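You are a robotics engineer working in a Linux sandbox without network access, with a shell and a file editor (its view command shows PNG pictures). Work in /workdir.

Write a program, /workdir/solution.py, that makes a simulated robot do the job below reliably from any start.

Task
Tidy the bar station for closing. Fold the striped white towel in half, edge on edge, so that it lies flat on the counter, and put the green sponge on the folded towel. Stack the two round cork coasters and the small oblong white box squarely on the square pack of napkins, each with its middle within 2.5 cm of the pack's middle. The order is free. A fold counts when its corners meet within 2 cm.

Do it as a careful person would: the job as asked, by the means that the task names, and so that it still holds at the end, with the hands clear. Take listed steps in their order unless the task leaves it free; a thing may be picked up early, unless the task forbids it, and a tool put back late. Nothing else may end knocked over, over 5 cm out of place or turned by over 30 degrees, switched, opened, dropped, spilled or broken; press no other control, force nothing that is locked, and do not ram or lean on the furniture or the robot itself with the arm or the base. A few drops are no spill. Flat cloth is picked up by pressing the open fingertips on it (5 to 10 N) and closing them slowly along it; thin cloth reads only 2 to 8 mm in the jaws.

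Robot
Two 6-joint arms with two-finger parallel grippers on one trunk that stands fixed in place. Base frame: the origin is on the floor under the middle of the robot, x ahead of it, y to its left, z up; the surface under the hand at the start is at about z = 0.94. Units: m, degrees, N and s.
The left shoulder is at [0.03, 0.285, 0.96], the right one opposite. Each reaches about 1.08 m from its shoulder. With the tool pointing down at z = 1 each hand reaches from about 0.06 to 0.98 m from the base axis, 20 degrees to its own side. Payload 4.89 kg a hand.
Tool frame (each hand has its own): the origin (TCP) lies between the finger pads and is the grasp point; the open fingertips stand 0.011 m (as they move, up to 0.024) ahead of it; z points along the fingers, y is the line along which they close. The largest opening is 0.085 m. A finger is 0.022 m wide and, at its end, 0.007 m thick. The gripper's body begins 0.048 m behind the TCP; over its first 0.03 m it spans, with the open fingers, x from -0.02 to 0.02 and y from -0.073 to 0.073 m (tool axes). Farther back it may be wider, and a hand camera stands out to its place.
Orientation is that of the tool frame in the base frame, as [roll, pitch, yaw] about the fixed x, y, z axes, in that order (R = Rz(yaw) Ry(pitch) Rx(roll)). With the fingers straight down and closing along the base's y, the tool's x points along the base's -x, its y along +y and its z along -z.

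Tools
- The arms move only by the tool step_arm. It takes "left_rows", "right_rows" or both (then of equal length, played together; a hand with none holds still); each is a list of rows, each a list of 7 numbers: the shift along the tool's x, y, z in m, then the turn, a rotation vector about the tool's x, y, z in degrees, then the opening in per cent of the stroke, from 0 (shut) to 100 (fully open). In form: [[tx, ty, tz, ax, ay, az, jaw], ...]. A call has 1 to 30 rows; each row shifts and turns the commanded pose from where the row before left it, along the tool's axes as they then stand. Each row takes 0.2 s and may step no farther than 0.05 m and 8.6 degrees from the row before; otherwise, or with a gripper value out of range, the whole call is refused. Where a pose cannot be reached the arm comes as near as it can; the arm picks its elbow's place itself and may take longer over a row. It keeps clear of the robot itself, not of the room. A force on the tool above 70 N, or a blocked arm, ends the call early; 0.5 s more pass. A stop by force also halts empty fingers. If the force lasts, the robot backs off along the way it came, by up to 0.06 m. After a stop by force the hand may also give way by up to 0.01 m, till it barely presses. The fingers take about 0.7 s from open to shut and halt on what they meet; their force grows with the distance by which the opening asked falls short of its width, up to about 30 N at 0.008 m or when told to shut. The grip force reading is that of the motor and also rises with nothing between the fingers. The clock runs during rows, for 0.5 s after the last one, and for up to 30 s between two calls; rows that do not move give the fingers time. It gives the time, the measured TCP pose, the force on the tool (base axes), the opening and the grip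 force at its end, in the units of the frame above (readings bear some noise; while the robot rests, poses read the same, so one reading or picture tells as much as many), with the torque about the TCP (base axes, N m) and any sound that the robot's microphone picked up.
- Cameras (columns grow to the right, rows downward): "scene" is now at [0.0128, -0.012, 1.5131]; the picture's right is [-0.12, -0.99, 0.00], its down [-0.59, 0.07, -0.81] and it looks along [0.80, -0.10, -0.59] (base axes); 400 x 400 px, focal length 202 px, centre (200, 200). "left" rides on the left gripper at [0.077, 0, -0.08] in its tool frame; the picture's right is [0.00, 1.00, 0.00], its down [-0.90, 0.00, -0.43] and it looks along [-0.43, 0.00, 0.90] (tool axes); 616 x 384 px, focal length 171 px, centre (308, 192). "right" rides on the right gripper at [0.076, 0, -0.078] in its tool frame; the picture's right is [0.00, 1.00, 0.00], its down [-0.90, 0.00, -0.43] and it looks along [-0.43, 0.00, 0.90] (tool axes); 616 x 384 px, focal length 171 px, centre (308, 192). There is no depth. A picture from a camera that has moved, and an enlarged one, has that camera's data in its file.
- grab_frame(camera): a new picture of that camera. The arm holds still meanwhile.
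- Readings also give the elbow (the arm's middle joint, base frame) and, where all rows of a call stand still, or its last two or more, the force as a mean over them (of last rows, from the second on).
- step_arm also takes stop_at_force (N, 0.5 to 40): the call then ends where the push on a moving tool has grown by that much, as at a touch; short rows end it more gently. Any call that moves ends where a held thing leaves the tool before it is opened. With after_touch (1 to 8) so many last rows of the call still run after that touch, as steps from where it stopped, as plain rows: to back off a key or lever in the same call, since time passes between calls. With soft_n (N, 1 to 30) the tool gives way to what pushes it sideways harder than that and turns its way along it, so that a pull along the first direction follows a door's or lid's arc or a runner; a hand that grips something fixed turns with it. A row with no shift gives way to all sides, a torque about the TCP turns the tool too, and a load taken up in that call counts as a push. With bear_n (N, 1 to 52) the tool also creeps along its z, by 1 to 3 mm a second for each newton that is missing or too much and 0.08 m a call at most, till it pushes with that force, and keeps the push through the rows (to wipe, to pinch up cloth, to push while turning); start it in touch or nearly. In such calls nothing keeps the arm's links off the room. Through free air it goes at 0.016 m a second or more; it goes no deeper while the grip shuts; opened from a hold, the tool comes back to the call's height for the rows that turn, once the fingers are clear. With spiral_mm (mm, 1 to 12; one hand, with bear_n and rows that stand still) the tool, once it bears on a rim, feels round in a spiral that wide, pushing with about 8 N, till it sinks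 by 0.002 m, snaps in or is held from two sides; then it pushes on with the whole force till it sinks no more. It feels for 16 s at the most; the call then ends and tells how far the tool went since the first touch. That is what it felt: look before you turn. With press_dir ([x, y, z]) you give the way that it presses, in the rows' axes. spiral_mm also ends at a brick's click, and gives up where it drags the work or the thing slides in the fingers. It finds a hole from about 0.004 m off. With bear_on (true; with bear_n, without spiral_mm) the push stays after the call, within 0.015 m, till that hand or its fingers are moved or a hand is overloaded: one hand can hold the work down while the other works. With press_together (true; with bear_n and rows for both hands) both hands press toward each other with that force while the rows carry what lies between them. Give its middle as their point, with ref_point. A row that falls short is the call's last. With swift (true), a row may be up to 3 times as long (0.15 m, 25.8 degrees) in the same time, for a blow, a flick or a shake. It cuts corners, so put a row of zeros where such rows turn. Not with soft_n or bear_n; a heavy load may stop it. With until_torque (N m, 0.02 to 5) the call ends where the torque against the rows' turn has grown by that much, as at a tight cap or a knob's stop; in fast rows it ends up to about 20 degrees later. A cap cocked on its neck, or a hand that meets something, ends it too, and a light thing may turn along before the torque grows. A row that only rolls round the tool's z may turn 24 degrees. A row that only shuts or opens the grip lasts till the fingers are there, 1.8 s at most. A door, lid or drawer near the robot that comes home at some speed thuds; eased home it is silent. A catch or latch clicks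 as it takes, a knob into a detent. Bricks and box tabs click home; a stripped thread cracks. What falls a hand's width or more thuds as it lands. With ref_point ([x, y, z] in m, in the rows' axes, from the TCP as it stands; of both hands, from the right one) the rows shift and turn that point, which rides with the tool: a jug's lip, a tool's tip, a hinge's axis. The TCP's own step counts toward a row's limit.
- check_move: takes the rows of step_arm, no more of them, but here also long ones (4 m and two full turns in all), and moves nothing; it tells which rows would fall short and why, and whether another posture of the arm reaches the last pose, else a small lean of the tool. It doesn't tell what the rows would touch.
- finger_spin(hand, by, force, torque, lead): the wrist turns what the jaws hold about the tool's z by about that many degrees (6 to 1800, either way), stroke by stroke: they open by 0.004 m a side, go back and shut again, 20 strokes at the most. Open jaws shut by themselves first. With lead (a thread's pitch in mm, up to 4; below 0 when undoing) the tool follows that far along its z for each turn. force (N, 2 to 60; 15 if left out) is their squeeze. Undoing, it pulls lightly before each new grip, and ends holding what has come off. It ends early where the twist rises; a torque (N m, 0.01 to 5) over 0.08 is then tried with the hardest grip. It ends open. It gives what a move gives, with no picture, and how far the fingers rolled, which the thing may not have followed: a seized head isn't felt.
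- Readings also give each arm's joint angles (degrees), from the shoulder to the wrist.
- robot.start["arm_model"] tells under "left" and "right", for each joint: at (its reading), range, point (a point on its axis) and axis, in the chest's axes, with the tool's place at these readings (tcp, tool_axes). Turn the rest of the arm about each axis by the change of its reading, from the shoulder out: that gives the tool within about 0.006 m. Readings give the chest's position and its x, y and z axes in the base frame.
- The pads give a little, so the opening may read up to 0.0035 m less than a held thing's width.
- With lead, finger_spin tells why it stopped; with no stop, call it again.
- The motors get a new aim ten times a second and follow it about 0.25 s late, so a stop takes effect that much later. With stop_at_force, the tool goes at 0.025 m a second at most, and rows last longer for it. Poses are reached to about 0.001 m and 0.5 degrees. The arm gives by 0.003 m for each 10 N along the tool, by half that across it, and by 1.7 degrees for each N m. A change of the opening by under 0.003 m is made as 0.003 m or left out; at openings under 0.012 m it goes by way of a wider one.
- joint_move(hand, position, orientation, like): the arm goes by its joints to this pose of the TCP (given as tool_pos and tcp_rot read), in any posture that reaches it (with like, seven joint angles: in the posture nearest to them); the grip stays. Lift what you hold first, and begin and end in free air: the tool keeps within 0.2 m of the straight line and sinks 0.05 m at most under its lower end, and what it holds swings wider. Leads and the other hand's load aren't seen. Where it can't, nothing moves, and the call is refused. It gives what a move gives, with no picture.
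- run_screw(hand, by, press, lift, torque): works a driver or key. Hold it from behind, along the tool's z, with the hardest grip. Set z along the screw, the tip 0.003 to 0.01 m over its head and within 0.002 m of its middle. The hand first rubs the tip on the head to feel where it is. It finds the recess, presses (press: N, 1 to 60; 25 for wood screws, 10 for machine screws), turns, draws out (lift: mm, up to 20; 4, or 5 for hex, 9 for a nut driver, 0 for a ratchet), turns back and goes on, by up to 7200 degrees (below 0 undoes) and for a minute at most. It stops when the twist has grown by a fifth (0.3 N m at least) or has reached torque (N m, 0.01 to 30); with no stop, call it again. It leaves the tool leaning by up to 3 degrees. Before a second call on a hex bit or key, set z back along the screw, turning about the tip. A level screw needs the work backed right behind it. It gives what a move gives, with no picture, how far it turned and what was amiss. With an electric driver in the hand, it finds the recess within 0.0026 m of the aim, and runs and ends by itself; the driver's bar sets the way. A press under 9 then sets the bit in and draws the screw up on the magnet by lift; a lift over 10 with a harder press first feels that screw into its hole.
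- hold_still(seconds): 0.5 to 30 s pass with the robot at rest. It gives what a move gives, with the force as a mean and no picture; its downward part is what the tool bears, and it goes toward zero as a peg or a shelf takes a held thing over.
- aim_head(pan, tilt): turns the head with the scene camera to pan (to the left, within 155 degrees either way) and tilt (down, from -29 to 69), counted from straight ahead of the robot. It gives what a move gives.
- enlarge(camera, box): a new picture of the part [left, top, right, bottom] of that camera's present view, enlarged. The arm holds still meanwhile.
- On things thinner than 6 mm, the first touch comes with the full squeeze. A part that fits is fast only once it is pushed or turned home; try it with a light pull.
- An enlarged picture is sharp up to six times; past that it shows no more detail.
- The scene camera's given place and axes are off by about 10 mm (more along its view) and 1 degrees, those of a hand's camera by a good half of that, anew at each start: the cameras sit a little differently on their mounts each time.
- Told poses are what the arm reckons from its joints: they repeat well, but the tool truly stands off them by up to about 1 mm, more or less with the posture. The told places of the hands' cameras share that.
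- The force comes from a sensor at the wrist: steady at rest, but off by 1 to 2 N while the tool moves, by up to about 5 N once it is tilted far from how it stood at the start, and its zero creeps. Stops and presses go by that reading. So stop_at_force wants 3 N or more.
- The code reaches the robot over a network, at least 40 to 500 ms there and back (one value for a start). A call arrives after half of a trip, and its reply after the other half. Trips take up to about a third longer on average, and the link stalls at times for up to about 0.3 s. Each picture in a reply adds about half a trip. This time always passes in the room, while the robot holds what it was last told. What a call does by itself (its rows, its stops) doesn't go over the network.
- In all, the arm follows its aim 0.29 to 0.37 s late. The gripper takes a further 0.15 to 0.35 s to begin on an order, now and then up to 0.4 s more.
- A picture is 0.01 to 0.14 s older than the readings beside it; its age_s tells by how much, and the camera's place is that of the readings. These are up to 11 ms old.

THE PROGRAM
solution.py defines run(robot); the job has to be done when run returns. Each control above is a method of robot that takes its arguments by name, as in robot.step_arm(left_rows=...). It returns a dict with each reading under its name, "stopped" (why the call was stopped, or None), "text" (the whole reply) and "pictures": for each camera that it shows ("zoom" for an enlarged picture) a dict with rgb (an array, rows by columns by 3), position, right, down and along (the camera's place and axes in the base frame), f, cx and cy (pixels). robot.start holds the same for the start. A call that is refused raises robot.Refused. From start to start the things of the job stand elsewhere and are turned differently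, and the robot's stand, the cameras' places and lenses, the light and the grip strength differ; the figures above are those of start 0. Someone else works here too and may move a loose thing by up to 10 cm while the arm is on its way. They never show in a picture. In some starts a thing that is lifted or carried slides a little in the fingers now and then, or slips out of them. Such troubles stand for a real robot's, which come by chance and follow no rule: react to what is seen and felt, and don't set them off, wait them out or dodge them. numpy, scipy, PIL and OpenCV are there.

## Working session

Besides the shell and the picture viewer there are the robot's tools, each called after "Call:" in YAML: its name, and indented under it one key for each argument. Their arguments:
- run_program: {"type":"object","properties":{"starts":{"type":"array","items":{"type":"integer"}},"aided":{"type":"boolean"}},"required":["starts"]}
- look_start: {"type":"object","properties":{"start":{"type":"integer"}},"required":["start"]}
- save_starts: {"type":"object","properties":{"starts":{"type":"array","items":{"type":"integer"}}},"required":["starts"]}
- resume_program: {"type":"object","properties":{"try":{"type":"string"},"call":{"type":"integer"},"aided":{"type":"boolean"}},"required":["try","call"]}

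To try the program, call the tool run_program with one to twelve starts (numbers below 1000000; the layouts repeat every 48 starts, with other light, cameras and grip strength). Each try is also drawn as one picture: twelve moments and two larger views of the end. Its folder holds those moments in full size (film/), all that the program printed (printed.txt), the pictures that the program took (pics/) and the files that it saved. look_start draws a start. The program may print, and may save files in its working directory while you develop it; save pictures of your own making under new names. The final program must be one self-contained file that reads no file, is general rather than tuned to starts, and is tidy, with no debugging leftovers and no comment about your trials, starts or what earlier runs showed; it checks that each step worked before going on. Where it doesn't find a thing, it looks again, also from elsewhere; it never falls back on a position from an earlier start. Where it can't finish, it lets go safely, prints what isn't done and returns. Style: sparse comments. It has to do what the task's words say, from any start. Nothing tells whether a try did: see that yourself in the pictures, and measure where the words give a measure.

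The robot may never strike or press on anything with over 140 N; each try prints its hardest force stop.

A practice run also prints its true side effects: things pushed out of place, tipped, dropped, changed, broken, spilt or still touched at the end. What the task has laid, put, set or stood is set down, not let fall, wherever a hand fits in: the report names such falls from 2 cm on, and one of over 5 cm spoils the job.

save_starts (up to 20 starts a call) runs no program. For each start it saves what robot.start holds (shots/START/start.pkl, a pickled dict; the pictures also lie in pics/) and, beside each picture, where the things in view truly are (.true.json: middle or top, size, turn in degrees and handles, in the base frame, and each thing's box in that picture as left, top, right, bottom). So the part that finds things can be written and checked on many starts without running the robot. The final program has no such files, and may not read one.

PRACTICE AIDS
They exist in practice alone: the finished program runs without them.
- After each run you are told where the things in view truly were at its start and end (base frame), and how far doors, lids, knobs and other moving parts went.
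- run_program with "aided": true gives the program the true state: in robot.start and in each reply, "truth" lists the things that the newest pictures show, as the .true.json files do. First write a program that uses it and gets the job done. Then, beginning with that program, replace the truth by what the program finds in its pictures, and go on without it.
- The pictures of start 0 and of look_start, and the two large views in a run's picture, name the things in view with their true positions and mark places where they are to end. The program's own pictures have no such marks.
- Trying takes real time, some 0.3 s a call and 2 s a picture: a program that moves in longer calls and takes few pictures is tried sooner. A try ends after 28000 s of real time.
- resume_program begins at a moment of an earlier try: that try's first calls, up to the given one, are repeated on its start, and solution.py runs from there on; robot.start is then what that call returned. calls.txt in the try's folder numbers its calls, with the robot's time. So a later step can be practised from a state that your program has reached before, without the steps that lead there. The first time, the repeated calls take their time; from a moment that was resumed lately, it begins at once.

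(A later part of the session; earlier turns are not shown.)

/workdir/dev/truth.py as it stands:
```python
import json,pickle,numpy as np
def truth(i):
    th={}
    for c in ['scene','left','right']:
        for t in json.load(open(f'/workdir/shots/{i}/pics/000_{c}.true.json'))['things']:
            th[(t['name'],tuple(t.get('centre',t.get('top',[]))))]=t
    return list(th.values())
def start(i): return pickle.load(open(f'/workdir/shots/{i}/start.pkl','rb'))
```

```bash
cd /workdir; cat dev/p2_vision.py
```

```text
# ---------------------------------------------------------------- vision

class Grid:
    """A raster over the counter whose first index runs along x."""

    def __init__(self, low, high, step):
        self.low, self.step = np.array(low, float), step
        self.xy = np.stack(np.meshgrid(*(np.arange(a, b, step) for a, b in zip(low, high)), indexing="ij"), axis=-1)

    def index(self, points):
        return (np.asarray(points)[..., :2] - self.low) / self.step

    def read(self, raster, points):
        i = np.rint(self.index(points)).astype(int)
        return raster[np.clip(i[..., 0], 0, raster.shape[0] - 1), np.clip(i[..., 1], 0, raster.shape[1] - 1)]


AREA = Grid((0.27, -0.66), (1.26, 0.66), 0.003)


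class Camera:
    """What is learnt about a hand camera: its mounting error and its colour cast."""

    def __init__(self):
        self.error, self.tint = np.zeros(6), np.ones(3, np.float32)

    def balance(self, views):
        """Take the commonest colour of the counter as neutral."""
        rgb = np.vstack([image[valid] for image, valid in (view.flat(AREA, COUNTER) for view in views)])
        grey = rgb.mean(axis=1)
        plain = (grey > np.median(grey)) & (rgb.max(axis=1) < 240) & (np.ptp(rgb, axis=1) < 0.3 * grey)
        colours = rgb[plain] / grey[plain, None]
        tint = np.median(colours, axis=0)
        for _ in range(8):
            tint = np.average(colours, axis=0, weights=np.exp(-(((colours - tint) / 0.03) ** 2).sum(axis=1)))
        self.tint = self.tint * tint.astype(np.float32)


class View:
    """One picture of a hand camera."""

    def __init__(self, picture, camera):
        self.camera, self.rgb = camera, picture["rgb"].astype(np.float32)
        self.told = np.array(picture["position"]), np.array([picture[k] for k in ("right", "down", "along")])
        self.focal, self.centre = picture["f"], np.array([picture["cx"], picture["cy"]]) - 0.5
        self.clear = np.pad(np.ones(np.subtract(self.rgb.shape[:2], 4), np.uint8), 2)

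    def pose(self, error=None):
        error = self.camera.error if error is None else error
        return self.told[0] + error[:3] @ self.told[1], rotation(error[3:]) @ self.told[1]

    def project(self, points):
        position, axes = self.pose()
        local = (points - position) @ axes.T
        return self.centre + self.focal * local[..., :2] / np.maximum(local[..., 2:], 1e-3), local[..., 2]

    def on_plane(self, pixel, z, error=None):
        position, axes = self.pose(error)
        ray = np.append((pixel - self.centre) / self.focal, 1) @ axes
        return (position + ray * (z - position[2]) / ray[2])[:2]

    def blur(self, points):
        """How much of the counter one pixel covers there."""
        position, axes = self.pose()
        d = points - position
        depth = np.maximum(d @ axes[2], 1e-3)
        return np.sqrt(depth ** 3 / np.abs(d[..., 2])) / self.focal + 4e-4 * (np.linalg.norm(d, axis=-1) / d[..., 2]) ** 2

    def hide_hull(self, corners):
        pixels = np.clip(self.project(corners)[0], -3000, 3000).astype(np.int32)
        hull = cv2.convexHull(pixels)
        cv2.fillConvexPoly(self.clear, hull, 0)
        cv2.polylines(self.clear, [hull], True, 0, 9 if self.camera.error.any() else 17)

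    def hide_balls(self, centres, radii):
        position, axes = self.pose()
        pixels = np.dstack(np.meshgrid(*map(np.arange, self.clear.shape[::-1])))
        rays = np.dstack([(pixels - self.centre) / self.focal, np.ones(self.clear.shape)])
        rays /= np.linalg.norm(rays, axis=-1, keepdims=True)
        for centre, radius in zip((centres - position) @ axes.T, radii + 0.012):
            self.clear[rays @ centre > np.sqrt(max(centre @ centre - radius ** 2, 0))] = 0

    def flat(self, grid, z):
        """The picture as seen from above on the plane z, and where it is valid."""
        points = np.dstack([grid.xy, np.full(grid.xy.shape[:2], z)])
        pixels, depth = self.project(points)
        pixels = np.clip(pixels, -10, 3000).astype(np.float32)
        d = self.pose()[0] - points
        valid = (cv2.remap(self.clear, pixels, None, cv2.INTER_NEAREST) > 0) & (depth > 0.02)
        valid &= d[..., 2] > 0.4 * np.linalg.norm(d, axis=-1)
        return cv2.remap(self.rgb, pixels, None, cv2.INTER_LINEAR, borderMode=cv2.BORDER_REPLICATE) / self.camera.tint, valid


def likeness(kind, rgb):
    """How much each pixel's colour is that of the kind of thing, from 0 to about 1."""
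    r, g, b = np.moveaxis(rgb, -1, 0)
    total = r + g + b + 30
    if kind == "coaster":
        return np.clip((r - b) / total / 0.14, 0, 1) * np.clip((g / (r + 1) - 0.58) / 0.1, 0, 1) * np.clip(total / 250, 0, 1)
    if kind == "sponge":
        return np.clip((g - np.maximum(r, b)) / total / 0.11, 0, 1)
    return np.minimum(np.minimum(r, g), b) / 200


def warmth(rgb):
    """Near 1 on the towel's warm white, low on steel, glare, dark things and strong colours."""
    r, g, b = np.moveaxis(cv2.GaussianBlur(rgb, (0, 0), 1), -1, 0)
    return np.clip(((r + g) / 2 - b) / (0.07 * g + 1), 0, g / 180) * (np.ptp([r, g, b], axis=0) < 0.2 * g)


def mosaic(views, z, feature, rank=0.3, grid=AREA):
    """A low quantile of the feature over the views: glare moves from view to view and drops out."""
    layers = []
    for view in views:
        rgb, valid = view.flat(grid, z)
        layers.append(np.where(valid, feature(rgb), np.inf))
    layers = np.sort(layers, axis=0)
    count = np.isfinite(layers).sum(axis=0)
    picked = np.take_along_axis(layers, (rank * np.maximum(count - 1, 0) + 0.5).astype(int)[None], axis=0)[0]
    return np.where(count > 0, picked, 0).astype(np.float32), count


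def turns(kind):
    return {"coaster": [0], "pack": range(0, 90, 10)}.get(kind, range(0, 180, 10))


def candidates(views, kind, foot, allowed):
    """Places where a patch of the thing's shape and colour stands out, best first."""
    image, count = mosaic(views, foot + SIZE[kind][2], lambda rgb: likeness(kind, rgb))
    image = cv2.GaussianBlur(image, (0, 0), 1)
    near = Grid((-0.081, -0.081), (0.082, 0.082), AREA.step).xy
    scores = []
    for yaw in turns(kind):
        outside = Thing(kind, np.zeros(2), yaw).outside(near)
        inner, ring = (outside < -0.003) & (outside > -0.016), (outside > 0.003) & (outside < 0.018)
        sectors = np.rint(np.degrees(np.arctan2(near[..., 1], near[..., 0])) / 90 - yaw / 90) % 4
        steps = [cv2.filter2D(image, -1, (inner & q) / (inner & q).sum() - (ring & q) / (ring & q).sum())
                 for q in (sectors == k for k in range(4))]
        scores.append(np.mean(steps, axis=0) + np.min(steps, axis=0))
    best, which = np.max(scores, axis=0), np.argmax(scores, axis=0)
    best[(count == 0) | ~allowed] = 0
    peaks = np.argwhere((best == ndimage.maximum_filter(best, 13)) & (best > 0.12))
    peaks = sorted(map(tuple, peaks), key=lambda i: -best[i])[:5]
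    return [Thing(kind, AREA.xy[i], turns(kind)[which[i]], foot) for i in peaks]


def fit(view, thing, reach, covers=()):
    """Fit the thing's outline in one view; gives the fitted thing and how well its edges show, or None."""
    white = thing.kind not in ("coaster", "sponge")
    camera = view.pose()[0]
    margin = 1.5 * thing.radius + reach + 0.05
    grid = Grid(thing.xy - margin, thing.xy + margin, 0.001)
    rgb, valid = view.flat(grid, thing.top)
    if not grid.read(ndimage.maximum_filter(valid[::4, ::4], 25).repeat(4, 0).repeat(4, 1), thing.xy):
        return None
    for cover in covers:
        for z in (cover.foot, cover.top):
            valid &= cover.outside(camera[:2] + (grid.xy - camera[:2]) * (camera[2] - z) / (camera[2] - thing.top)) > 0.003
    image = cv2.GaussianBlur(likeness(thing.kind, rgb), (0, 0), 1.2)
    span = int(reach / grid.step)
    shifts = np.moveaxis(np.mgrid[-span:span + 1, -span:span + 1], 0, -1)[:, :, None] * grid.step
    tries = [0] if thing.kind == "coaster" else np.arange(-3, 4) * (4 if reach > 0.008 else 1.5)
    scores = []
    for turn in tries:
        points, normals = replace(thing, yaw=thing.yaw + turn).outline()
        if not white:
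            facing = ((camera[:2] - points) * normals).sum(axis=1) > 0
            points[facing] += (camera[:2] - points[facing]) * (thing.top - thing.foot) / (camera[2] - thing.foot)
        inner, outer = (points + shifts + side * 0.002 * normals for side in (-1, 1))
        seen = grid.read(valid, inner) & grid.read(valid, outer)
        step = grid.read(image, inner) - grid.read(image, outer)
        edge = np.abs(step) / (np.abs(step) + 0.15) * np.where(step > 0, 1, 0.6 * white)
        if white:
            deep = grid.read(image, points + shifts - 0.005 * normals)
            uneven = np.abs(deep - np.median(deep, axis=-1, keepdims=True))
            edge = edge - 0.7 * uneven / (uneven + 0.4)
        share = seen.mean(axis=-1)
        needed = 0.25 if covers else 0.7 if white else 0.6
        scores.append(np.where(share >= needed, (edge * seen).mean(axis=-1) / np.maximum(share, 0.01), -1))
    scores = np.array(scores)
    k, i, j = np.unravel_index(scores.argmax(), scores.shape)
    if scores[k, i, j] < 0 or scores[k, max(i - 1, 0):i + 2, max(j - 1, 0):j + 2].min() == -1:
        return None
    weight = np.maximum(scores - 0.95 * scores[k, i, j], 0)
    k_mean, i_mean, j_mean = ndimage.center_of_mass(weight)
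    moved = replace(thing, xy=thing.xy + (np.array([i_mean, j_mean]) - span) * grid.step,
                    yaw=thing.yaw + np.interp(k_mean, range(len(tries)), tries))
    return moved, float(scores[k, i, j])


def refine(views, thing, reach=0.014, covers=()):
    """Agree the thing's place among the views; gives it, its support and the single fits."""
    fits = [(view, *found) for view in views if (found := fit(view, thing, reach, covers))]
    if not fits:
        return thing, 0.0, []
    xy, yaw = np.array([f[1].xy for f in fits]), np.array([f[1].yaw for f in fits])
    score = np.array([f[2] for f in fits]) + 1e-6
    sharp = np.array([1 / (f[0].blur(at(thing.xy, thing.top)) + 0.001) for f in fits])
    weight = score ** 3 * sharp ** 2
    agree = 1 / (1 + (np.linalg.norm(xy[:, None] - xy, axis=-1) / (0.6 * reach)) ** 4)
    weight *= agree[np.argmax(agree @ weight)]
    thing = replace(thing, xy=np.average(xy, axis=0, weights=weight), yaw=np.average(yaw, weights=weight))
    return thing, float(np.average(score, weights=sharp * (0.1 + score))), fits


def disc(radius, grid):
    return cv2.getStructuringElement(cv2.MORPH_ELLIPSE, (2 * round(radius / grid.step) + 1,) * 2)


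def cloth_outline(views, others, expected=None):
    """Edge points of the largest warm white patch, or None. What no view shows is taken to be as expected."""
    grid = Grid(AREA.low, AREA.xy[-1, -1], 0.002)
    image, count = mosaic(views, COUNTER + 0.002, warmth, 0.5, grid)
    for thing in others:
        image[thing.outside(grid.xy) < 0.002] = 0
    level = max(0.5, cv2.blur(image, disc(0.04, grid).shape).max())
    if expected:
        image[(count == 0) & (expected.outside(grid.xy) < 0)] = level
    mask = cv2.morphologyEx((image > 0.57 * level).astype(np.uint8), cv2.MORPH_OPEN, disc(0.0015, grid))
    mask = cv2.morphologyEx(mask, cv2.MORPH_CLOSE, disc(0.008, grid))
    core = cv2.morphologyEx(mask, cv2.MORPH_OPEN, disc(0.03, grid))
    mask &= cv2.dilate(core, disc(0.016, grid))
    contours = cv2.findContours(mask, cv2.RETR_EXTERNAL, cv2.CHAIN_APPROX_NONE)[0]
    return grid.low + max(contours, key=cv2.contourArea)[:, 0, ::-1] * grid.step if contours else None


def quadrangle(points):
    """The four corners of an outline, in order round it."""
    turn = spin(cv2.minAreaRect(points.astype(np.float32))[2])
    corners = []
    for signs in ((1, 1), (-1, 1), (-1, -1), (1, -1)):
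        local = points @ turn * signs
        near = local[np.linalg.norm(local - local[local.sum(axis=1).argmax()], axis=1) < 0.025]
        corners.append(turn @ (np.quantile(near, 0.75, axis=0) * signs))
    return np.array(corners)


def clutter_map(views, things):
    """Where something other than the job's things stands: dense edges or strong colour in most views."""
    def busy(rgb):
        grey = rgb.mean(axis=2) + 25
        edges = cv2.morphologyEx(np.log(grey), cv2.MORPH_GRADIENT, np.ones((3, 3)))
        return edges + np.maximum(np.ptp(rgb, axis=2) / grey - 0.15, 0)

    free = np.min([thing.outside(AREA.xy) for thing in things], axis=0) > 0.01
    mask = (mosaic(views, COUNTER + 0.015, busy, 0.2)[0] > 0.19) & free
    mask = ndimage.binary_fill_holes(cv2.morphologyEx(mask.astype(np.uint8), cv2.MORPH_CLOSE, disc(0.009, AREA))) & free
    core = cv2.morphologyEx(mask.astype(np.uint8), cv2.MORPH_OPEN, disc(0.027, AREA))
    return mask & (cv2.dilate(core, disc(0.009, AREA)) > 0)


def calibrate(marks, cameras):
    """Set the cameras' mounting errors so that all views agree on the marks, each a thing with its fits."""
    sights = [(k, view, view.project(at(found.xy, found.top))[0], found.top, score ** 2 / view.blur(at(found.xy, found.top)))
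              for k, (_, fits) in enumerate(marks) for view, found, score in fits if score > 0.3]
    spread = np.tile([0.004, 0.004, 0.004, 0.5, 0.5, 0.5], 2)

    def misfit(x):
        errors, places = dict(zip(cameras, (x[:12] * spread).reshape(2, 6))), x[12:].reshape(-1, 2) / 100
        return np.concatenate([x[:12]] + [3 * weight * (view.on_plane(pixel, z, errors[view.camera]) - places[k])
                                          for k, view, pixel, z, weight in sights])

    x = np.concatenate([np.concatenate([c.error for c in cameras]) / spread] + [thing.xy * 100 for thing, _ in marks])
    x = optimize.least_squares(misfit, x, loss="soft_l1", max_nfev=25).x
    for camera, error in zip(cameras, (x[:12] * spread).reshape(2, 6)):
        camera.error = error
```

```bash
cd /workdir; cat dev/p3_plan.py; cat dev/dbg.py; cat dev/lib.py
```

```text
# ---------------------------------------------------------------- planning

FAIR, DEAR = 4.0, 8.0
PUSH_GAP = 0.006
PINCH_JAW, PINCH_INSET, PINCH_BIAS = 55, 0.03, 0.0
SHUT_FINGERS = finger_edges(0, np.arange(0, 0.045, 0.001))


def standing(R, jaw, anchor, xy, z):
    """The pose that has the tool point `anchor` over xy and its lowest fingertip at z."""
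    return Pose(at(xy - (R @ anchor)[:2], z - (finger_edges(jaw) @ R[2]).min()), R, jaw)


def beside(thing, R, way, foot_gap=0.001):
    """Shut fingers that just meet the thing's side when they move along `way` toward its middle."""
    height = SHUT_FINGERS @ R[2]
    points = SHUT_FINGERS[height < height.min() + thing.top - thing.foot - foot_gap]
    ahead = points @ R[:2].T @ way
    lead = np.average(points, axis=0, weights=np.maximum(ahead - ahead.max() + 0.002, 0))
    ray = thing.xy - np.arange(0.02, 0.07, 0.0005)[:, None] * way
    rim = ray[np.abs(thing.outside(ray)).argmin()]
    return standing(R, 0, lead, rim - way * (ahead.max() - lead @ R[:2].T @ way), thing.foot + foot_gap)


def rim_holds(coaster):
    """Ways to clamp a coaster between the shut fingers of both hands, each with its cost."""
    for axis, lean in itertools.product(range(30, 151, 10), (0, 8, 15, 21, 26, 31, 36, 41)):
        line = heading(axis)
        hold = {}
        for hand in HANDS:
            way = -SIDE[hand] * line
            hold[hand] = beside(coaster, rotation(at(-lean * line)) @ attitude(bearing(way), 4 * way), way)
        yield lean / 80 + ((axis - 90) / 60) ** 2, hold


def side_holds(thing):
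    """Ways to grip a block across its width with one hand, each with its cost."""
    jaw = 100 * (thing.size[1] - (0.015 if thing.kind == "sponge" else 0)) / STROKE
    anchor = np.array([0, 0, tip_length(jaw) - 0.01])
    for hand, flip, skew, lean, offset in itertools.product(HANDS, (0, 180), (0, 9, -9, 18, -18),
                                                            (0, 12, -12, 22, -22, 30, -30, 37, -37, 43, -43, 48, -48),
                                                            (0, 0.012, 0.022)):
        line = heading(thing.yaw + skew)
        xy = thing.xy - np.copysign(offset, lean) * heading(thing.yaw)
        pose = standing(attitude(thing.yaw + skew + flip, lean * line), jaw, anchor, xy, thing.foot + 0.005)
        yield (lean / 60) ** 2 + (skew / 22) ** 2 + (offset / 0.03) ** 2 + abs(lean) / 200, {hand: pose}


def aligned(thing, hold):
    """The block as it lies once the jaws have squared it."""
    yaw = yaw_and_lean(next(iter(hold.values())).R)[0]
    return replace(thing, yaw=thing.yaw + wrap(yaw - thing.yaw, 180))


def loosened(hold, gap=0.009):
    """The hold as it stands before it takes the thing."""
    if len(hold) == 1:
        return with_jaw(hold, 100)
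    line = unit(at(hold["left"].p - hold["right"].p))
    return {hand: pose.shifted(SIDE[hand] * gap * line) for hand, pose in hold.items()}


class Scene:
    """What stands on the counter, and plans that keep within reach and clear of it."""

    def __init__(self, arms, things, clutter):
        self.arms, self.things = arms, things
        self.room = (ndimage.distance_transform_edt(~clutter) - ndimage.distance_transform_edt(clutter)) * AREA.step
        rims = np.rint(AREA.index(np.vstack([thing.outline()[0] for thing in things.values()]))).astype(np.int32)
        known = cv2.fillConvexPoly(np.zeros(clutter.shape, np.uint8), cv2.convexHull(rims[:, ::-1].copy()), 1)
        self.inside = (ndimage.distance_transform_edt(known) - ndimage.distance_transform_edt(1 - known)) * AREA.step

    def others(self, *names):
        return [thing for name, thing in self.things.items() if name not in names]

    def cost(self, hold, others):
        """How awkward the poses are: infinite out of reach or in a collision, high close to clutter."""
        total = 0.0
        for hand, pose in hold.items():
            slack, roll, _ = self.arms[hand].solve(pose)
            if slack < 0.005 or abs(roll) > 171 or self.arms[hand].solve(pose.back(0.03))[0] < 0.002:
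                return np.inf
            total += 0.4 * np.exp(-slack / 0.015) + 0.3 * (roll / 170) ** 2
        balls = [self.arms[hand].spheres(pose) for hand, pose in hold.items()]
        gaps = []
        if len(balls) == 2:
            (a, ra), (b, rb) = balls
            gaps.append((np.linalg.norm(a[:, None] - b, axis=-1) - ra[:, None] - rb).min())
        for pose, (centres, radii) in zip(hold.values(), balls):
            gaps.append((centres[:, 2] - radii).min() - COUNTER)
            skin = pose.place(np.vstack([finger_edges(pose.jaw, (0, 0.01, 0.02)), *gripper_parts(pose.jaw)]))
            points, size = np.vstack([skin, centres]), np.concatenate([np.zeros(len(skin)), radii])
            gaps += [(np.maximum(thing.outside(points), points[:, 2] - thing.top) - size).min() for thing in others]
            clutter = (np.maximum(AREA.read(self.room, points), points[:, 2] - COUNTER - 0.045) - size).min()
            total += np.logaddexp(0, (0.006 - clutter) / 0.003) / 2
            # Clutter may be tall, so the arm keeps over the part of the counter that the job takes up.
            astray = np.minimum(-AREA.read(self.inside, centres), 0.2 - 3 * AREA.read(self.room, centres))
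            total += 70 * max(astray.max() - 0.05, 0) ** 2
        return np.inf if min(gaps) < 0.002 else total + np.exp(-np.array(gaps) / 0.004).sum()

    def carrier(self, name, goals, base=(), thing=None):
        """A function that gives, for a place of the thing, the cheapest (cost, hold, goal) to bring it to a goal."""
        thing, others = thing or self.things[name], self.others(name)
        holds = sorted((rim_holds if thing.kind == "coaster" else side_holds)(thing), key=lambda option: option[0])
        beyond, endings = self.others(name, *base), {}

        def ending(hold):
            gripped = thing if thing.kind == "coaster" else aligned(thing, hold)
            options = [(np.inf, None)]
            for price, goal in goals:
                turn = self.turn(hold, gripped, goal)
                price += (turn / 150) ** 2
                if price < min(option[0] for option in options):
                    goal = replace(goal, yaw=gripped.yaw + turn)
                    options.append((price + self.cost(loosened(carried(hold, gripped, goal)), beyond), goal))
            return min(options, key=lambda option: option[0])

        def plan(xy, limit=DEAR):
            best = limit, None, None
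            for k, (price, hold) in enumerate(holds):
                if price >= best[0]:
                    break
                if price + endings.get(k, (0,))[0] >= best[0]:
                    continue
                there = shifted(hold, at(xy - thing.xy))
                price += self.cost(loosened(there), others)
                if price < best[0] and np.isfinite(self.cost(there, ())):
                    if k not in endings:
                        endings[k] = ending(hold)
                    if price + endings[k][0] < best[0]:
                        best = price + endings[k][0], there, endings[k][1]
            return best if best[1] else None

        return plan

    def turn(self, hold, thing, goal):
        """The turn from the thing's yaw to the goal's that stays within the range of the last joint."""
        turn = wrap(goal.yaw - thing.yaw)
        if len(hold) == 2:
            return turn
        (hand, pose), = hold.items()
        roll = self.arms[hand].solve(carried(hold, thing, goal)[hand])[1] - self.arms[hand].solve(pose)[1]
        return roll + wrap(turn - roll)

    def clearance(self, points, others):
        """Free distance round points on the counter."""
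        return np.min([AREA.read(self.room, points)] + [thing.outside(points) for thing in others], axis=0)

    def spots(self, name):
        """Free places on the known counter, nearest to the middle of the reach first."""
        points = AREA.xy[::10, ::10].reshape(-1, 2)
        free = np.minimum(self.clearance(points, self.others(name)), AREA.read(self.inside, points) + 0.03)
        keep = free > self.things[name].radius + 0.01
        return points[keep][np.argsort(np.linalg.norm(points[keep] - (0.72, 0), axis=1) - 3 * np.minimum(free[keep], 0.1))]

    def pusher(self, name, xy, way, length):
        """The cheapest (cost, hold) that pushes the thing from xy along `way`."""
        thing, others, best = replace(self.things[name], xy=xy), self.others(name), (DEAR, None)
        for lean, aside, hand in itertools.product((0, 15, 25, 33, 39, 44, 48), (0, 25, -25, 45, -45), HANDS):
            arm, price = self.arms[hand], (lean / 50) ** 2 + (aside / 100) ** 2
            slant = lean * spin(aside) @ arm.outward(xy)
            probe = standing(attitude(0, slant), 0, np.array([0, 0, 0.024]), xy - 0.04 * way, COUNTER)
            if price >= best[0] or (aside and not lean) or arm.solve(probe)[0] < 0:
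                continue
            for quarter in (90, 270, 0, 180):
                hold = {hand: beside(thing, attitude(bearing(way) + quarter, slant), way, 0.001 if thing.kind == "coaster" else 0.006)}
                worst = price + 0.1 * (quarter % 180 == 0)
                for distance in (-PUSH_GAP, length):
                    worst += self.cost(shifted(hold, at(distance * way)), others) / 2 if worst < best[0] else 0
                if worst < best[0] and arm.spheres(hold[hand])[0][0, 2] > thing.top + 0.03:
                    best = worst, hold
        return best

    def push_plan(self, name, plan):
        """The first of the cheapest pushes after which `plan` finds a way: (hold, way, length), or None."""
        thing, others = self.things[name], self.others(name)
        near = sorted(self.spots(name), key=lambda xy: norm(xy - thing.xy))
        havens = np.array(list(itertools.islice((xy for xy in near if plan(xy, FAIR / 2)), 6)))
        queue, seen, ticket = [], set(), itertools.count()

        def add(spent, xy, first, move=None):
            rest = 45 * np.linalg.norm(havens - xy, axis=1).min()
            heapq.heappush(queue, (spent + rest, next(ticket), spent, xy, first, move))

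        if len(havens):
            add(0, thing.xy, None)
        while queue and len(seen) < 60:
            *_, spent, xy, first, move = heapq.heappop(queue)
            cell = tuple(np.rint(xy / 0.015))
            if cell in seen:
                continue
            if move:
                price, hold = self.pusher(name, *move)
                if hold:
                    add(spent + price, xy, first or (hold, *move[1:]))
                continue
            seen.add(cell)
            if first and plan(xy, FAIR):
                return first
            for way, length in itertools.product(heading(np.arange(0, 360, 15)).T, (0.035, 0.06, 0.09)):
                track = xy + np.linspace(0, length, 6)[:, None] * way
                free = self.clearance(track, others) - thing.half[0], AREA.read(self.inside, track) - thing.half[1] + 0.025
                if all(f.min() >= min(0.008, f[0] - 0.003) for f in free):
                    add(spent + 1, track[-1], first, (xy, way, length))
        return None

    def relay(self, name, goals, base):
        """A carry to a free place from which the thing can be brought to a goal: (cost, hold, goal), or None."""
        thing = self.things[name]
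        for xy, yaw in itertools.product(self.spots(name)[:24:4], (0, 30, -30, 90)):
            halt = replace(thing, xy=xy, yaw=yaw, foot=COUNTER)
            if self.carrier(name, goals, base, halt)(xy, FAIR):
                if found := self.carrier(name, [(0, halt), (0, replace(halt, yaw=yaw + 180))])(thing.xy):
                    return found
        return None

    def raised(self, hold, thing, others):
        """The hold lifted just so far that the hands and the thing in them pass over what stands near."""
        balls = [self.arms[hand].spheres(pose) for hand, pose in hold.items()]
        rim = thing.outline(3)[0]
        points = np.vstack([np.column_stack([rim, np.full(len(rim), thing.foot)])]
                           + [pose.place(np.vstack(gripper_parts(pose.jaw))) for pose in hold.values()]
                           + [centres - UP * radii[:, None] for centres, radii in balls])
        ridges = [(other.top + 0.016, other.outside(points)) for other in others]
        ridges.append((COUNTER + 0.05, AREA.read(self.room, points)))
        lift = max((top - 0.5 * np.maximum(distance - 0.03, 0) - points[:, 2]).max() for top, distance in ridges)
        return shifted(hold, UP * max(lift, COUNTER + 0.025 - thing.foot))

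    def pinch_plan(self, corners):
        """Poses that pinch the towel at both ends of its middle line, and the direction across that line."""
        options = []
        for k in range(4):
            a, b, c, d = np.roll(corners, k, axis=0)
            ends = {"left": (a + b) / 2, "right": (c + d) / 2}
            line = unit(ends["left"] - ends["right"])
            if line[1] < 0.5:
                continue
            across, hold = spin(-90) @ line, {}
            for hand in HANDS:
                xy = ends[hand] - SIDE[hand] * PINCH_INSET * line + PINCH_BIAS * across
                tries = []
                for skew, lean in itertools.product(range(0, 61, 10), range(0, 41, 5)):
                    yaw = bearing(-SIDE[hand] * line) + SIDE[hand] * skew
                    pose = standing(attitude(yaw, lean * heading(yaw)), PINCH_JAW, np.array([0, 0, 0.022]), xy, COUNTER)
                    tries.append((skew / 40 + lean / 40 + self.cost({hand: pose}, self.others("towel")), pose))
                hold[hand] = min(tries, key=lambda option: option[0])[1]
            options.append((self.cost(hold, self.others("towel")) + 2 * abs(line[0]), hold, across))
        price, hold, across = min(options, key=lambda option: option[0])
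        if not np.isfinite(price):
            raise Trouble("the towel is out of reach")
        return hold, across


# ======== debug harness
import pickle, time
np.set_printoptions(precision=4, suppress=True, linewidth=200)
_LOG = open("log.txt", "w"); _PICS = []; _TRUTH = {}
_TN = {'coaster': 'coaster', 'napkin pack': 'pack', 'cocktail pick box': 'box', 'sponge': 'sponge', 'bar towel': 'towel'}
def L(*a):
    print(*a, file=_LOG, flush=True)
def _fmt(v):
    return np.array2string(np.asarray(v, float), precision=3, separator=',', suppress_small=True).replace(' ', '')
class _Bot:
    def __init__(s, r): s.r = r; s.start = r.start; s.Refused = r.Refused; s.n = 0; s.st = r.start
    def __getattr__(s, name):
        def call(**k):
            t = time.time(); o = getattr(s.r, name)(**k); s.n += 1
            if 'left_tool_pos' in o: s.st = o
            if name == 'grab_frame':
                for x in o.get('truth') or []:
                    if x['name'] in _TN: _TRUTH.setdefault((s.n, _TN[x['name']]), []).append(x)
                _PICS.append(dict(n=s.n, hand=k['camera'], pic={a: b for a, b in o['pictures'][k['camera']].items() if a != 'rgb'}, state={a: b for a, b in s.st.items() if a not in ('pictures', 'text', 'arm_model', 'truth')}))
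            elif name == 'step_arm':
                hs = [h for h in HANDS if h + '_rows' in k]
                L(f"  #{s.n} t={o['time']:.0f} {time.time()-t:.0f}s n={len(k[hs[0]+'_rows'])}", *[f"{a}={b}" for a, b in k.items() if 'rows' not in a],
                  *[f"{h[0]}{_fmt(o[h+'_tool_pos'])} F{_fmt(o[h+'_force'])} w{o[h+'_grip_width']*1000:.1f} g{o[h+'_grasp_force']:.0f}" for h in hs], ('STOP ' + o['stopped'][:150]) if o['stopped'] else '')
            return o
        return call
def _last(kind):
    ks = [k for k in _TRUTH if k[1] == kind]
    return _TRUTH[max(ks)] if ks else []
def _wrap(cls, name, after=None):
    f = getattr(cls, name)
    def g(self, *a, **k):
        L(name, *[x for x in a if isinstance(x, str)])
        try: r = f(self, *a, **k)
        except Trouble as t:
            L('  TROUBLE in', name, t); raise
        if after: after(self, r, *a)
        return r
    setattr(cls, name, g)
def _spot(self, r, name, *a):
    t = self.things[name]; T = _last(t.kind)
    e = min(T, key=lambda x: norm(np.array(x['centre'][:2]) - t.xy)) if T else None
    L(f"  -> {r} {_fmt(t.xy)} yaw {t.yaw:.0f} foot {t.foot:.3f}", f"true {e['centre']} tilt {e.get('tilt')} err {norm(np.array(e['centre'][:2]) - t.xy)*1000:.1f}" if e else '')
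def _towel(self, r, *a):
    T = _last('towel')
    L('  -> corners', _fmt(self.corners).replace('\n', ''), *([T[0]['own_corners'], T[0]['top_z']] if T else []))
for _n in ('survey', 'fold', 'pinch', 'lay', 'bring', 'push', 'take', 'ferry', 'carry', 'find', 'let_go', 'lay_sponge', 'pile'):
    if hasattr(Job, _n): _wrap(Job, _n)
_wrap(Job, 'spot', _spot); _wrap(Job, 'see_towel', _towel)
_refine = refine
def refine(views, thing, reach=0.014, *a):
    r = _refine(views, thing, reach, *a)
    if len(views) < 5: L(f"     refine {thing.kind} {_fmt(r[0].xy)} r{reach} {r[1]:.2f} n{len(r[2])}")
    return r
_run = run
def run(robot):
    try: _run(_Bot(robot))
    finally: pickle.dump(_PICS, open('pics.pkl', 'wb'))
import pickle,glob,json,warnings,time
for f in ('p1_core','p2_vision','p3_plan','p4_rig','p5_job'): exec(compile(open(f'/workdir/dev/{f}.py').read(),f'/workdir/dev/{f}.py','exec'))
from truth import truth,start
np.set_printoptions(precision=4,suppress=True,linewidth=170)
NAMES={'coaster':'coaster','napkin pack':'pack','cocktail pick box':'box','sponge':'sponge'}
def pose_of(st,h): return Pose(np.array(st[h+'_tool_pos']),Rotation.from_euler('xyz',st[h+'_tcp_rot'],degrees=True).as_matrix())
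def mkviews(s,L):
    S=start(s); arms={h:Arm(S,h) for h in HANDS}; errors={h:Camera() for h in HANDS}; V=[]
    for l in L:
        h=l['hand']; v=View(l['pic'],errors[h]); P=pose_of(l['state'],h)
        for part in gripper_parts(min(100,l['state'][h+'_grip_width']/STROKE*100)): v.hide_hull(P.place(part))
        v.hide_balls(*arms[OTHER[h]].spheres(pose_of(l['state'],OTHER[h])))
        V.append(v)
    for c in errors.values(): c.balance([v for v in V if v.camera is c])
    return V,errors
def true_things(T):
    out=[]
    for t in T:
        if t['name'] in NAMES:
            k=NAMES[t['name']]
            if k=='sponge':
                c=np.array(t['corners'])[:,:2]; e=max(c[1]-c[0],c[2]-c[1],key=norm); yaw=bearing(e)
            else: yaw=t['yaw']+(90 if k=='box' else 0)
            out.append(Thing(k,np.array(t['centre'][:2]),yaw))
    return out
def true_towel(T): return np.array([t for t in T if t['name']=='bar towel'][0]['corners'])[:,:2]
SURV=(0,10,25,23,3,8,16,30,33,36,46,5)
def survey(s): return mkviews(s,pickle.load(open(f'/workdir/runs/010_start{s}/survey.pkl','rb')))
def calsurvey(s):
    V,cams=survey(s); T=true_things(truth(s))
    if s==23: T.append(Thing('sponge',np.array([1.03,0.385]),0))
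    for c,e in zip(cams.values(),pickle.load(open(f'/workdir/dev/cal{s}.pkl','rb'))): c.error=e
    return V,T
class FakeRobot:
    def __init__(s,st): s.start=st
def runviews(run,ns=None):
    """views of a run, by call number"""
    d=glob.glob(f'/workdir/runs/{run}*')[0]; P=pickle.load(open(d+'/pics.pkl','rb')); rig=Rig(FakeRobot(start(0))); out={}
    F=sorted((f for f in glob.glob(d+'/pics/*.png') if '/000_' not in f),key=lambda f:int(f.split('/')[-1].split('_')[0]))
    for l,f in zip(P,F):
        if ns and l['n'] not in ns: continue
        f=[f]
        rig.state=l['state']; out[l['n']]=rig.view(l['hand'],dict(l['pic'],rgb=cv2.imread(f[0])[...,::-1]))
    return out
def showviews(V,cols=2,out='/workdir/m1.png',mask=True):
    ims=[]
    for v in V:
        im=v.rgb.copy()
        if mask: im[cv2.morphologyEx(v.clear,cv2.MORPH_GRADIENT,np.ones((2,2)))>0]=[255,0,0]
        ims.append(im)
    while len(ims)%cols: ims.append(ims[0]*0)
    cv2.imwrite(out,np.vstack([np.hstack(ims[k:k+cols]) for k in range(0,len(ims),cols)])[...,::-1].clip(0,255).astype('u1'))
```

```bash
cd /workdir; cat runs/012_start1/log.txt | cut -c1-260 | head -70; ls runs/012_start1 runs/012_start1/film
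```

```text
survey
  #1 t=2 2s n=6 l[0.5,0.219,1.22] F[-0.4,0.1,0.3] w85.2 g0 r[0.5,-0.221,1.22] F[0.3,0.1,-0.1] w85.2 g0 
  #4 t=6 4s n=15 l[0.62,0.24,1.199] F[0.,0.4,0.1] w85.2 g0 r[0.62,-0.24,1.199] F[1.3,-0.4,-0.2] w85.2 g0 
  #7 t=10 3s n=10 l[0.81,0.2,1.14] F[-1.1,0.2,0.1] w85.2 g0 r[0.81,-0.201,1.141] F[1.4,1.3,-1.8] w85.2 g0 
  #10 t=14 3s n=12 l[0.75,0.239,1.181] F[-0.5,0.1,-0.3] w85.2 g0 r[0.75,-0.239,1.18] F[1.2,0.8,-1.] w85.2 g0 
  #13 t=18 4s n=14 l[0.62,0.17,1.18] F[0.3,0.2,0.1] w85.2 g0 r[0.62,-0.171,1.18] F[0.3,-0.3,0.] w85.2 g0 
see_towel
  -> corners [[0.462,0.38],[0.46,0.074],[0.738,0.074],[0.742,0.372]] [[0.739, 0.074, 0.941], [0.742, 0.375, 0.941], [0.458, 0.383, 0.941], [0.456, 0.082, 0.943]] 0.943
see_towel
  -> corners [[0.458,0.382],[0.456,0.082],[0.738,0.076],[0.742,0.374]] [[0.739, 0.074, 0.941], [0.742, 0.375, 0.941], [0.458, 0.383, 0.941], [0.456, 0.082, 0.943]] 0.943
see_towel
  -> corners [[0.458,0.382],[0.456,0.082],[0.738,0.076],[0.742,0.374]] [[0.739, 0.074, 0.941], [0.742, 0.375, 0.941], [0.458, 0.383, 0.941], [0.456, 0.082, 0.943]] 0.943
fold
  #16 t=39 27s n=24 l[0.599,0.347,1.086] F[-0.3,0.3,0.4] w47.2 g0 r[0.597,0.109,1.087] F[0.8,-0.2,0.4] w47.2 g0 
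see_towel
  -> corners [[0.46,0.382],[0.458,0.084],[0.738,0.074],[0.74,0.374]] [[0.739, 0.074, 0.941], [0.742, 0.375, 0.941], [0.458, 0.383, 0.941], [0.456, 0.082, 0.943]] 0.943
pinch
  #19 t=42 4s n=7 l[0.6,0.348,0.981] F[-0.2,0.3,0.6] w47.2 g0 r[0.599,0.109,0.982] F[0.5,-0.2,0.5] w47.2 g0 
  #20 t=44 6s n=6 stop_at_force=4 l[0.6,0.348,0.963] F[0.1,0.6,2.1] w47.6 g0 STOP stopped in row 6 (left hand): the force on the tool changed by as much as was asked; the commanded pose now lies on the row's line, as far along as th
  #21 t=47 9s n=7 stop_at_force=4 r[0.599,0.109,0.963] F[0.6,-0.4,1.5] w47.2 g0 STOP stopped in row 7 (right hand): the force on the tool changed by as much as was asked; the commanded pose now lies on the row's line, as far along as t
  #22 t=48 6s n=3 bear_n=7 l[0.601,0.348,0.962] F[-0.8,0.3,7.3] w47.6 g1 r[0.599,0.109,0.963] F[0.4,-0.6,5.5] w47.6 g1 
  #23 t=57 46s n=8 bear_n=7 l[0.601,0.348,0.965] F[-0.9,-0.1,6.5] w7.2 g5 r[0.599,0.11,0.966] F[0.8,-0.5,8.] w2.4 g20 
lay
  #24 t=60 23s n=13 l[0.656,0.348,1.109] F[-1.9,0.7,0.1] w6.8 g3 r[0.655,0.108,1.109] F[1.1,1.5,-1.8] w2.4 g20 
  #25 t=65 26s n=17 l[0.511,0.349,0.974] F[-2.1,0.7,0.4] w6.8 g3 r[0.509,0.11,0.975] F[2.6,0.7,-1.6] w2.4 g19 
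  #26 t=67 13s n=4 l[0.511,0.349,0.974] F[-1.9,0.5,0.4] w25.6 g0 r[0.509,0.11,0.975] F[2.6,0.6,-1.7] w25.2 g0 
  #27 t=69 6s n=6 l[0.476,0.349,1.022] F[-1.9,1.,-0.3] w25.6 g0 r[0.475,0.109,1.023] F[1.9,1.6,-1.4] w25.2 g0 
  #28 t=72 4s n=10 l[0.594,0.359,1.171] F[0.2,0.,0.1] w85.2 g0 r[0.594,0.099,1.17] F[1.2,0.,-0.7] w85.2 g0 
see_towel
  -> corners [[0.515,0.385],[0.499,0.075],[0.633,0.063],[0.651,0.366]] [[0.634, 0.066, 0.941], [0.652, 0.366, 0.945], [0.609, 0.379, 0.941], [0.586, 0.082, 0.941]] 0.95
lay_sponge
bring sponge
  #31 t=77 7s n=19 l[0.926,0.305,1.091] F[-1.2,-0.3,0.6] w85.2 g0 r[0.359,-0.399,1.199] F[0.9,-0.1,0.2] w85.2 g0 
find sponge
spot sponge
     refine sponge [0.953,0.299] r0.012 0.79 n1
     refine sponge [0.953,0.299] r0.008 0.79 n1
     refine sponge [0.953,0.299] r0.004 0.79 n1
  -> True [0.953,0.299] yaw 169 foot 0.940 true [0.952, 0.298, 0.956] tilt None err 1.4
carry sponge
take sponge
  #33 t=80 4s n=5 l[0.94,0.302,1.017] F[-0.7,0.5,0.7] w85.2 g0 
  #34 t=83 5s n=13 stop_at_force=4 l[0.951,0.298,0.969] F[-0.9,0.3,0.4] w85.2 g0 
  #35 t=86 12s n=6 l[0.951,0.298,0.971] F[-1.,0.4,3.4] w47.6 g6 
ferry sponge
  #36 t=91 23s n=21 l[0.573,0.227,0.991] F[0.2,0.1,0.2] w47.2 g6 
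  #37 t=92 7s n=2 l[0.573,0.226,0.986] F[0.,-0.1,-0.2] w47.2 g5 
  #38 t=94 12s n=5 stop_at_force=3 l[0.574,0.226,0.975] F[0.,0.2,1.5] w47.6 g6 STOP stopped in row 5 (left hand): the force on the tool changed by as much as was asked; the commanded pose now lies on the row's line, as far along as th
  #39 t=96 10s n=4 l[0.574,0.226,0.975] F[0.6,0.1,0.] w85.2 g0 
  #40 t=99 6s n=9 l[0.574,0.253,1.097] F[0.4,0.1,0.] w85.2 g0 
find sponge
spot sponge
     refine sponge [0.572,0.226] r0.012 0.81 n1
     refine sponge [0.572,0.227] r0.008 0.81 n1
     refine sponge [0.572,0.226] r0.004 0.82 n1
  -> True [0.572,0.226] yaw 86 foot 0.945 true [0.573, 0.225, 0.959] tilt None err 1.6
pile
find pack
  #42 t=104 6s n=18 l[0.867,-0.017,1.171] F[-1.8,0.3,-0.2] w85.2 g0 r[0.866,-0.277,1.17] F[1.3,0.1,-0.1] w85.2 g0 
spot pack
     refine pack [0.867,-0.149] r0.012 0.73 n1
     refine pack [0.867,-0.149] r0.008 0.73 n1
     refine pack [0.824,0.05] r0.008 0.22 n1
     refine pack [0.759,-0.084] r0.008 0.00 n0
     refine pack [0.867,-0.149] r0.004 0.73 n1
  -> True [0.867,-0.149] yaw 42 foot 0.940 true [0.867, -0.147, 0.96] tilt 0 err 1.9
bring second coaster
  #45 t=110 6s n=15 l[0.508,-0.134,1.071] F[-1.2,0.3,0.1] w85.2 g0 r[0.485,-0.275,1.071] F[1.6,1.2,-0.9] w85.2 g0 
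find second coaster
spot second coaster
runs/012_start1:
calls.txt
film
film.png
log.txt
pics
pics.pkl
printed.txt
solution.py

runs/012_start1/film:
00_0s.png
01_14s.png
02_45s.png
03_65s.png
04_77s.png
05_91s.png
06_104s.png
07_116s.png
08_131s.png
09_150s.png
10_171s.png
11_189s.png
```

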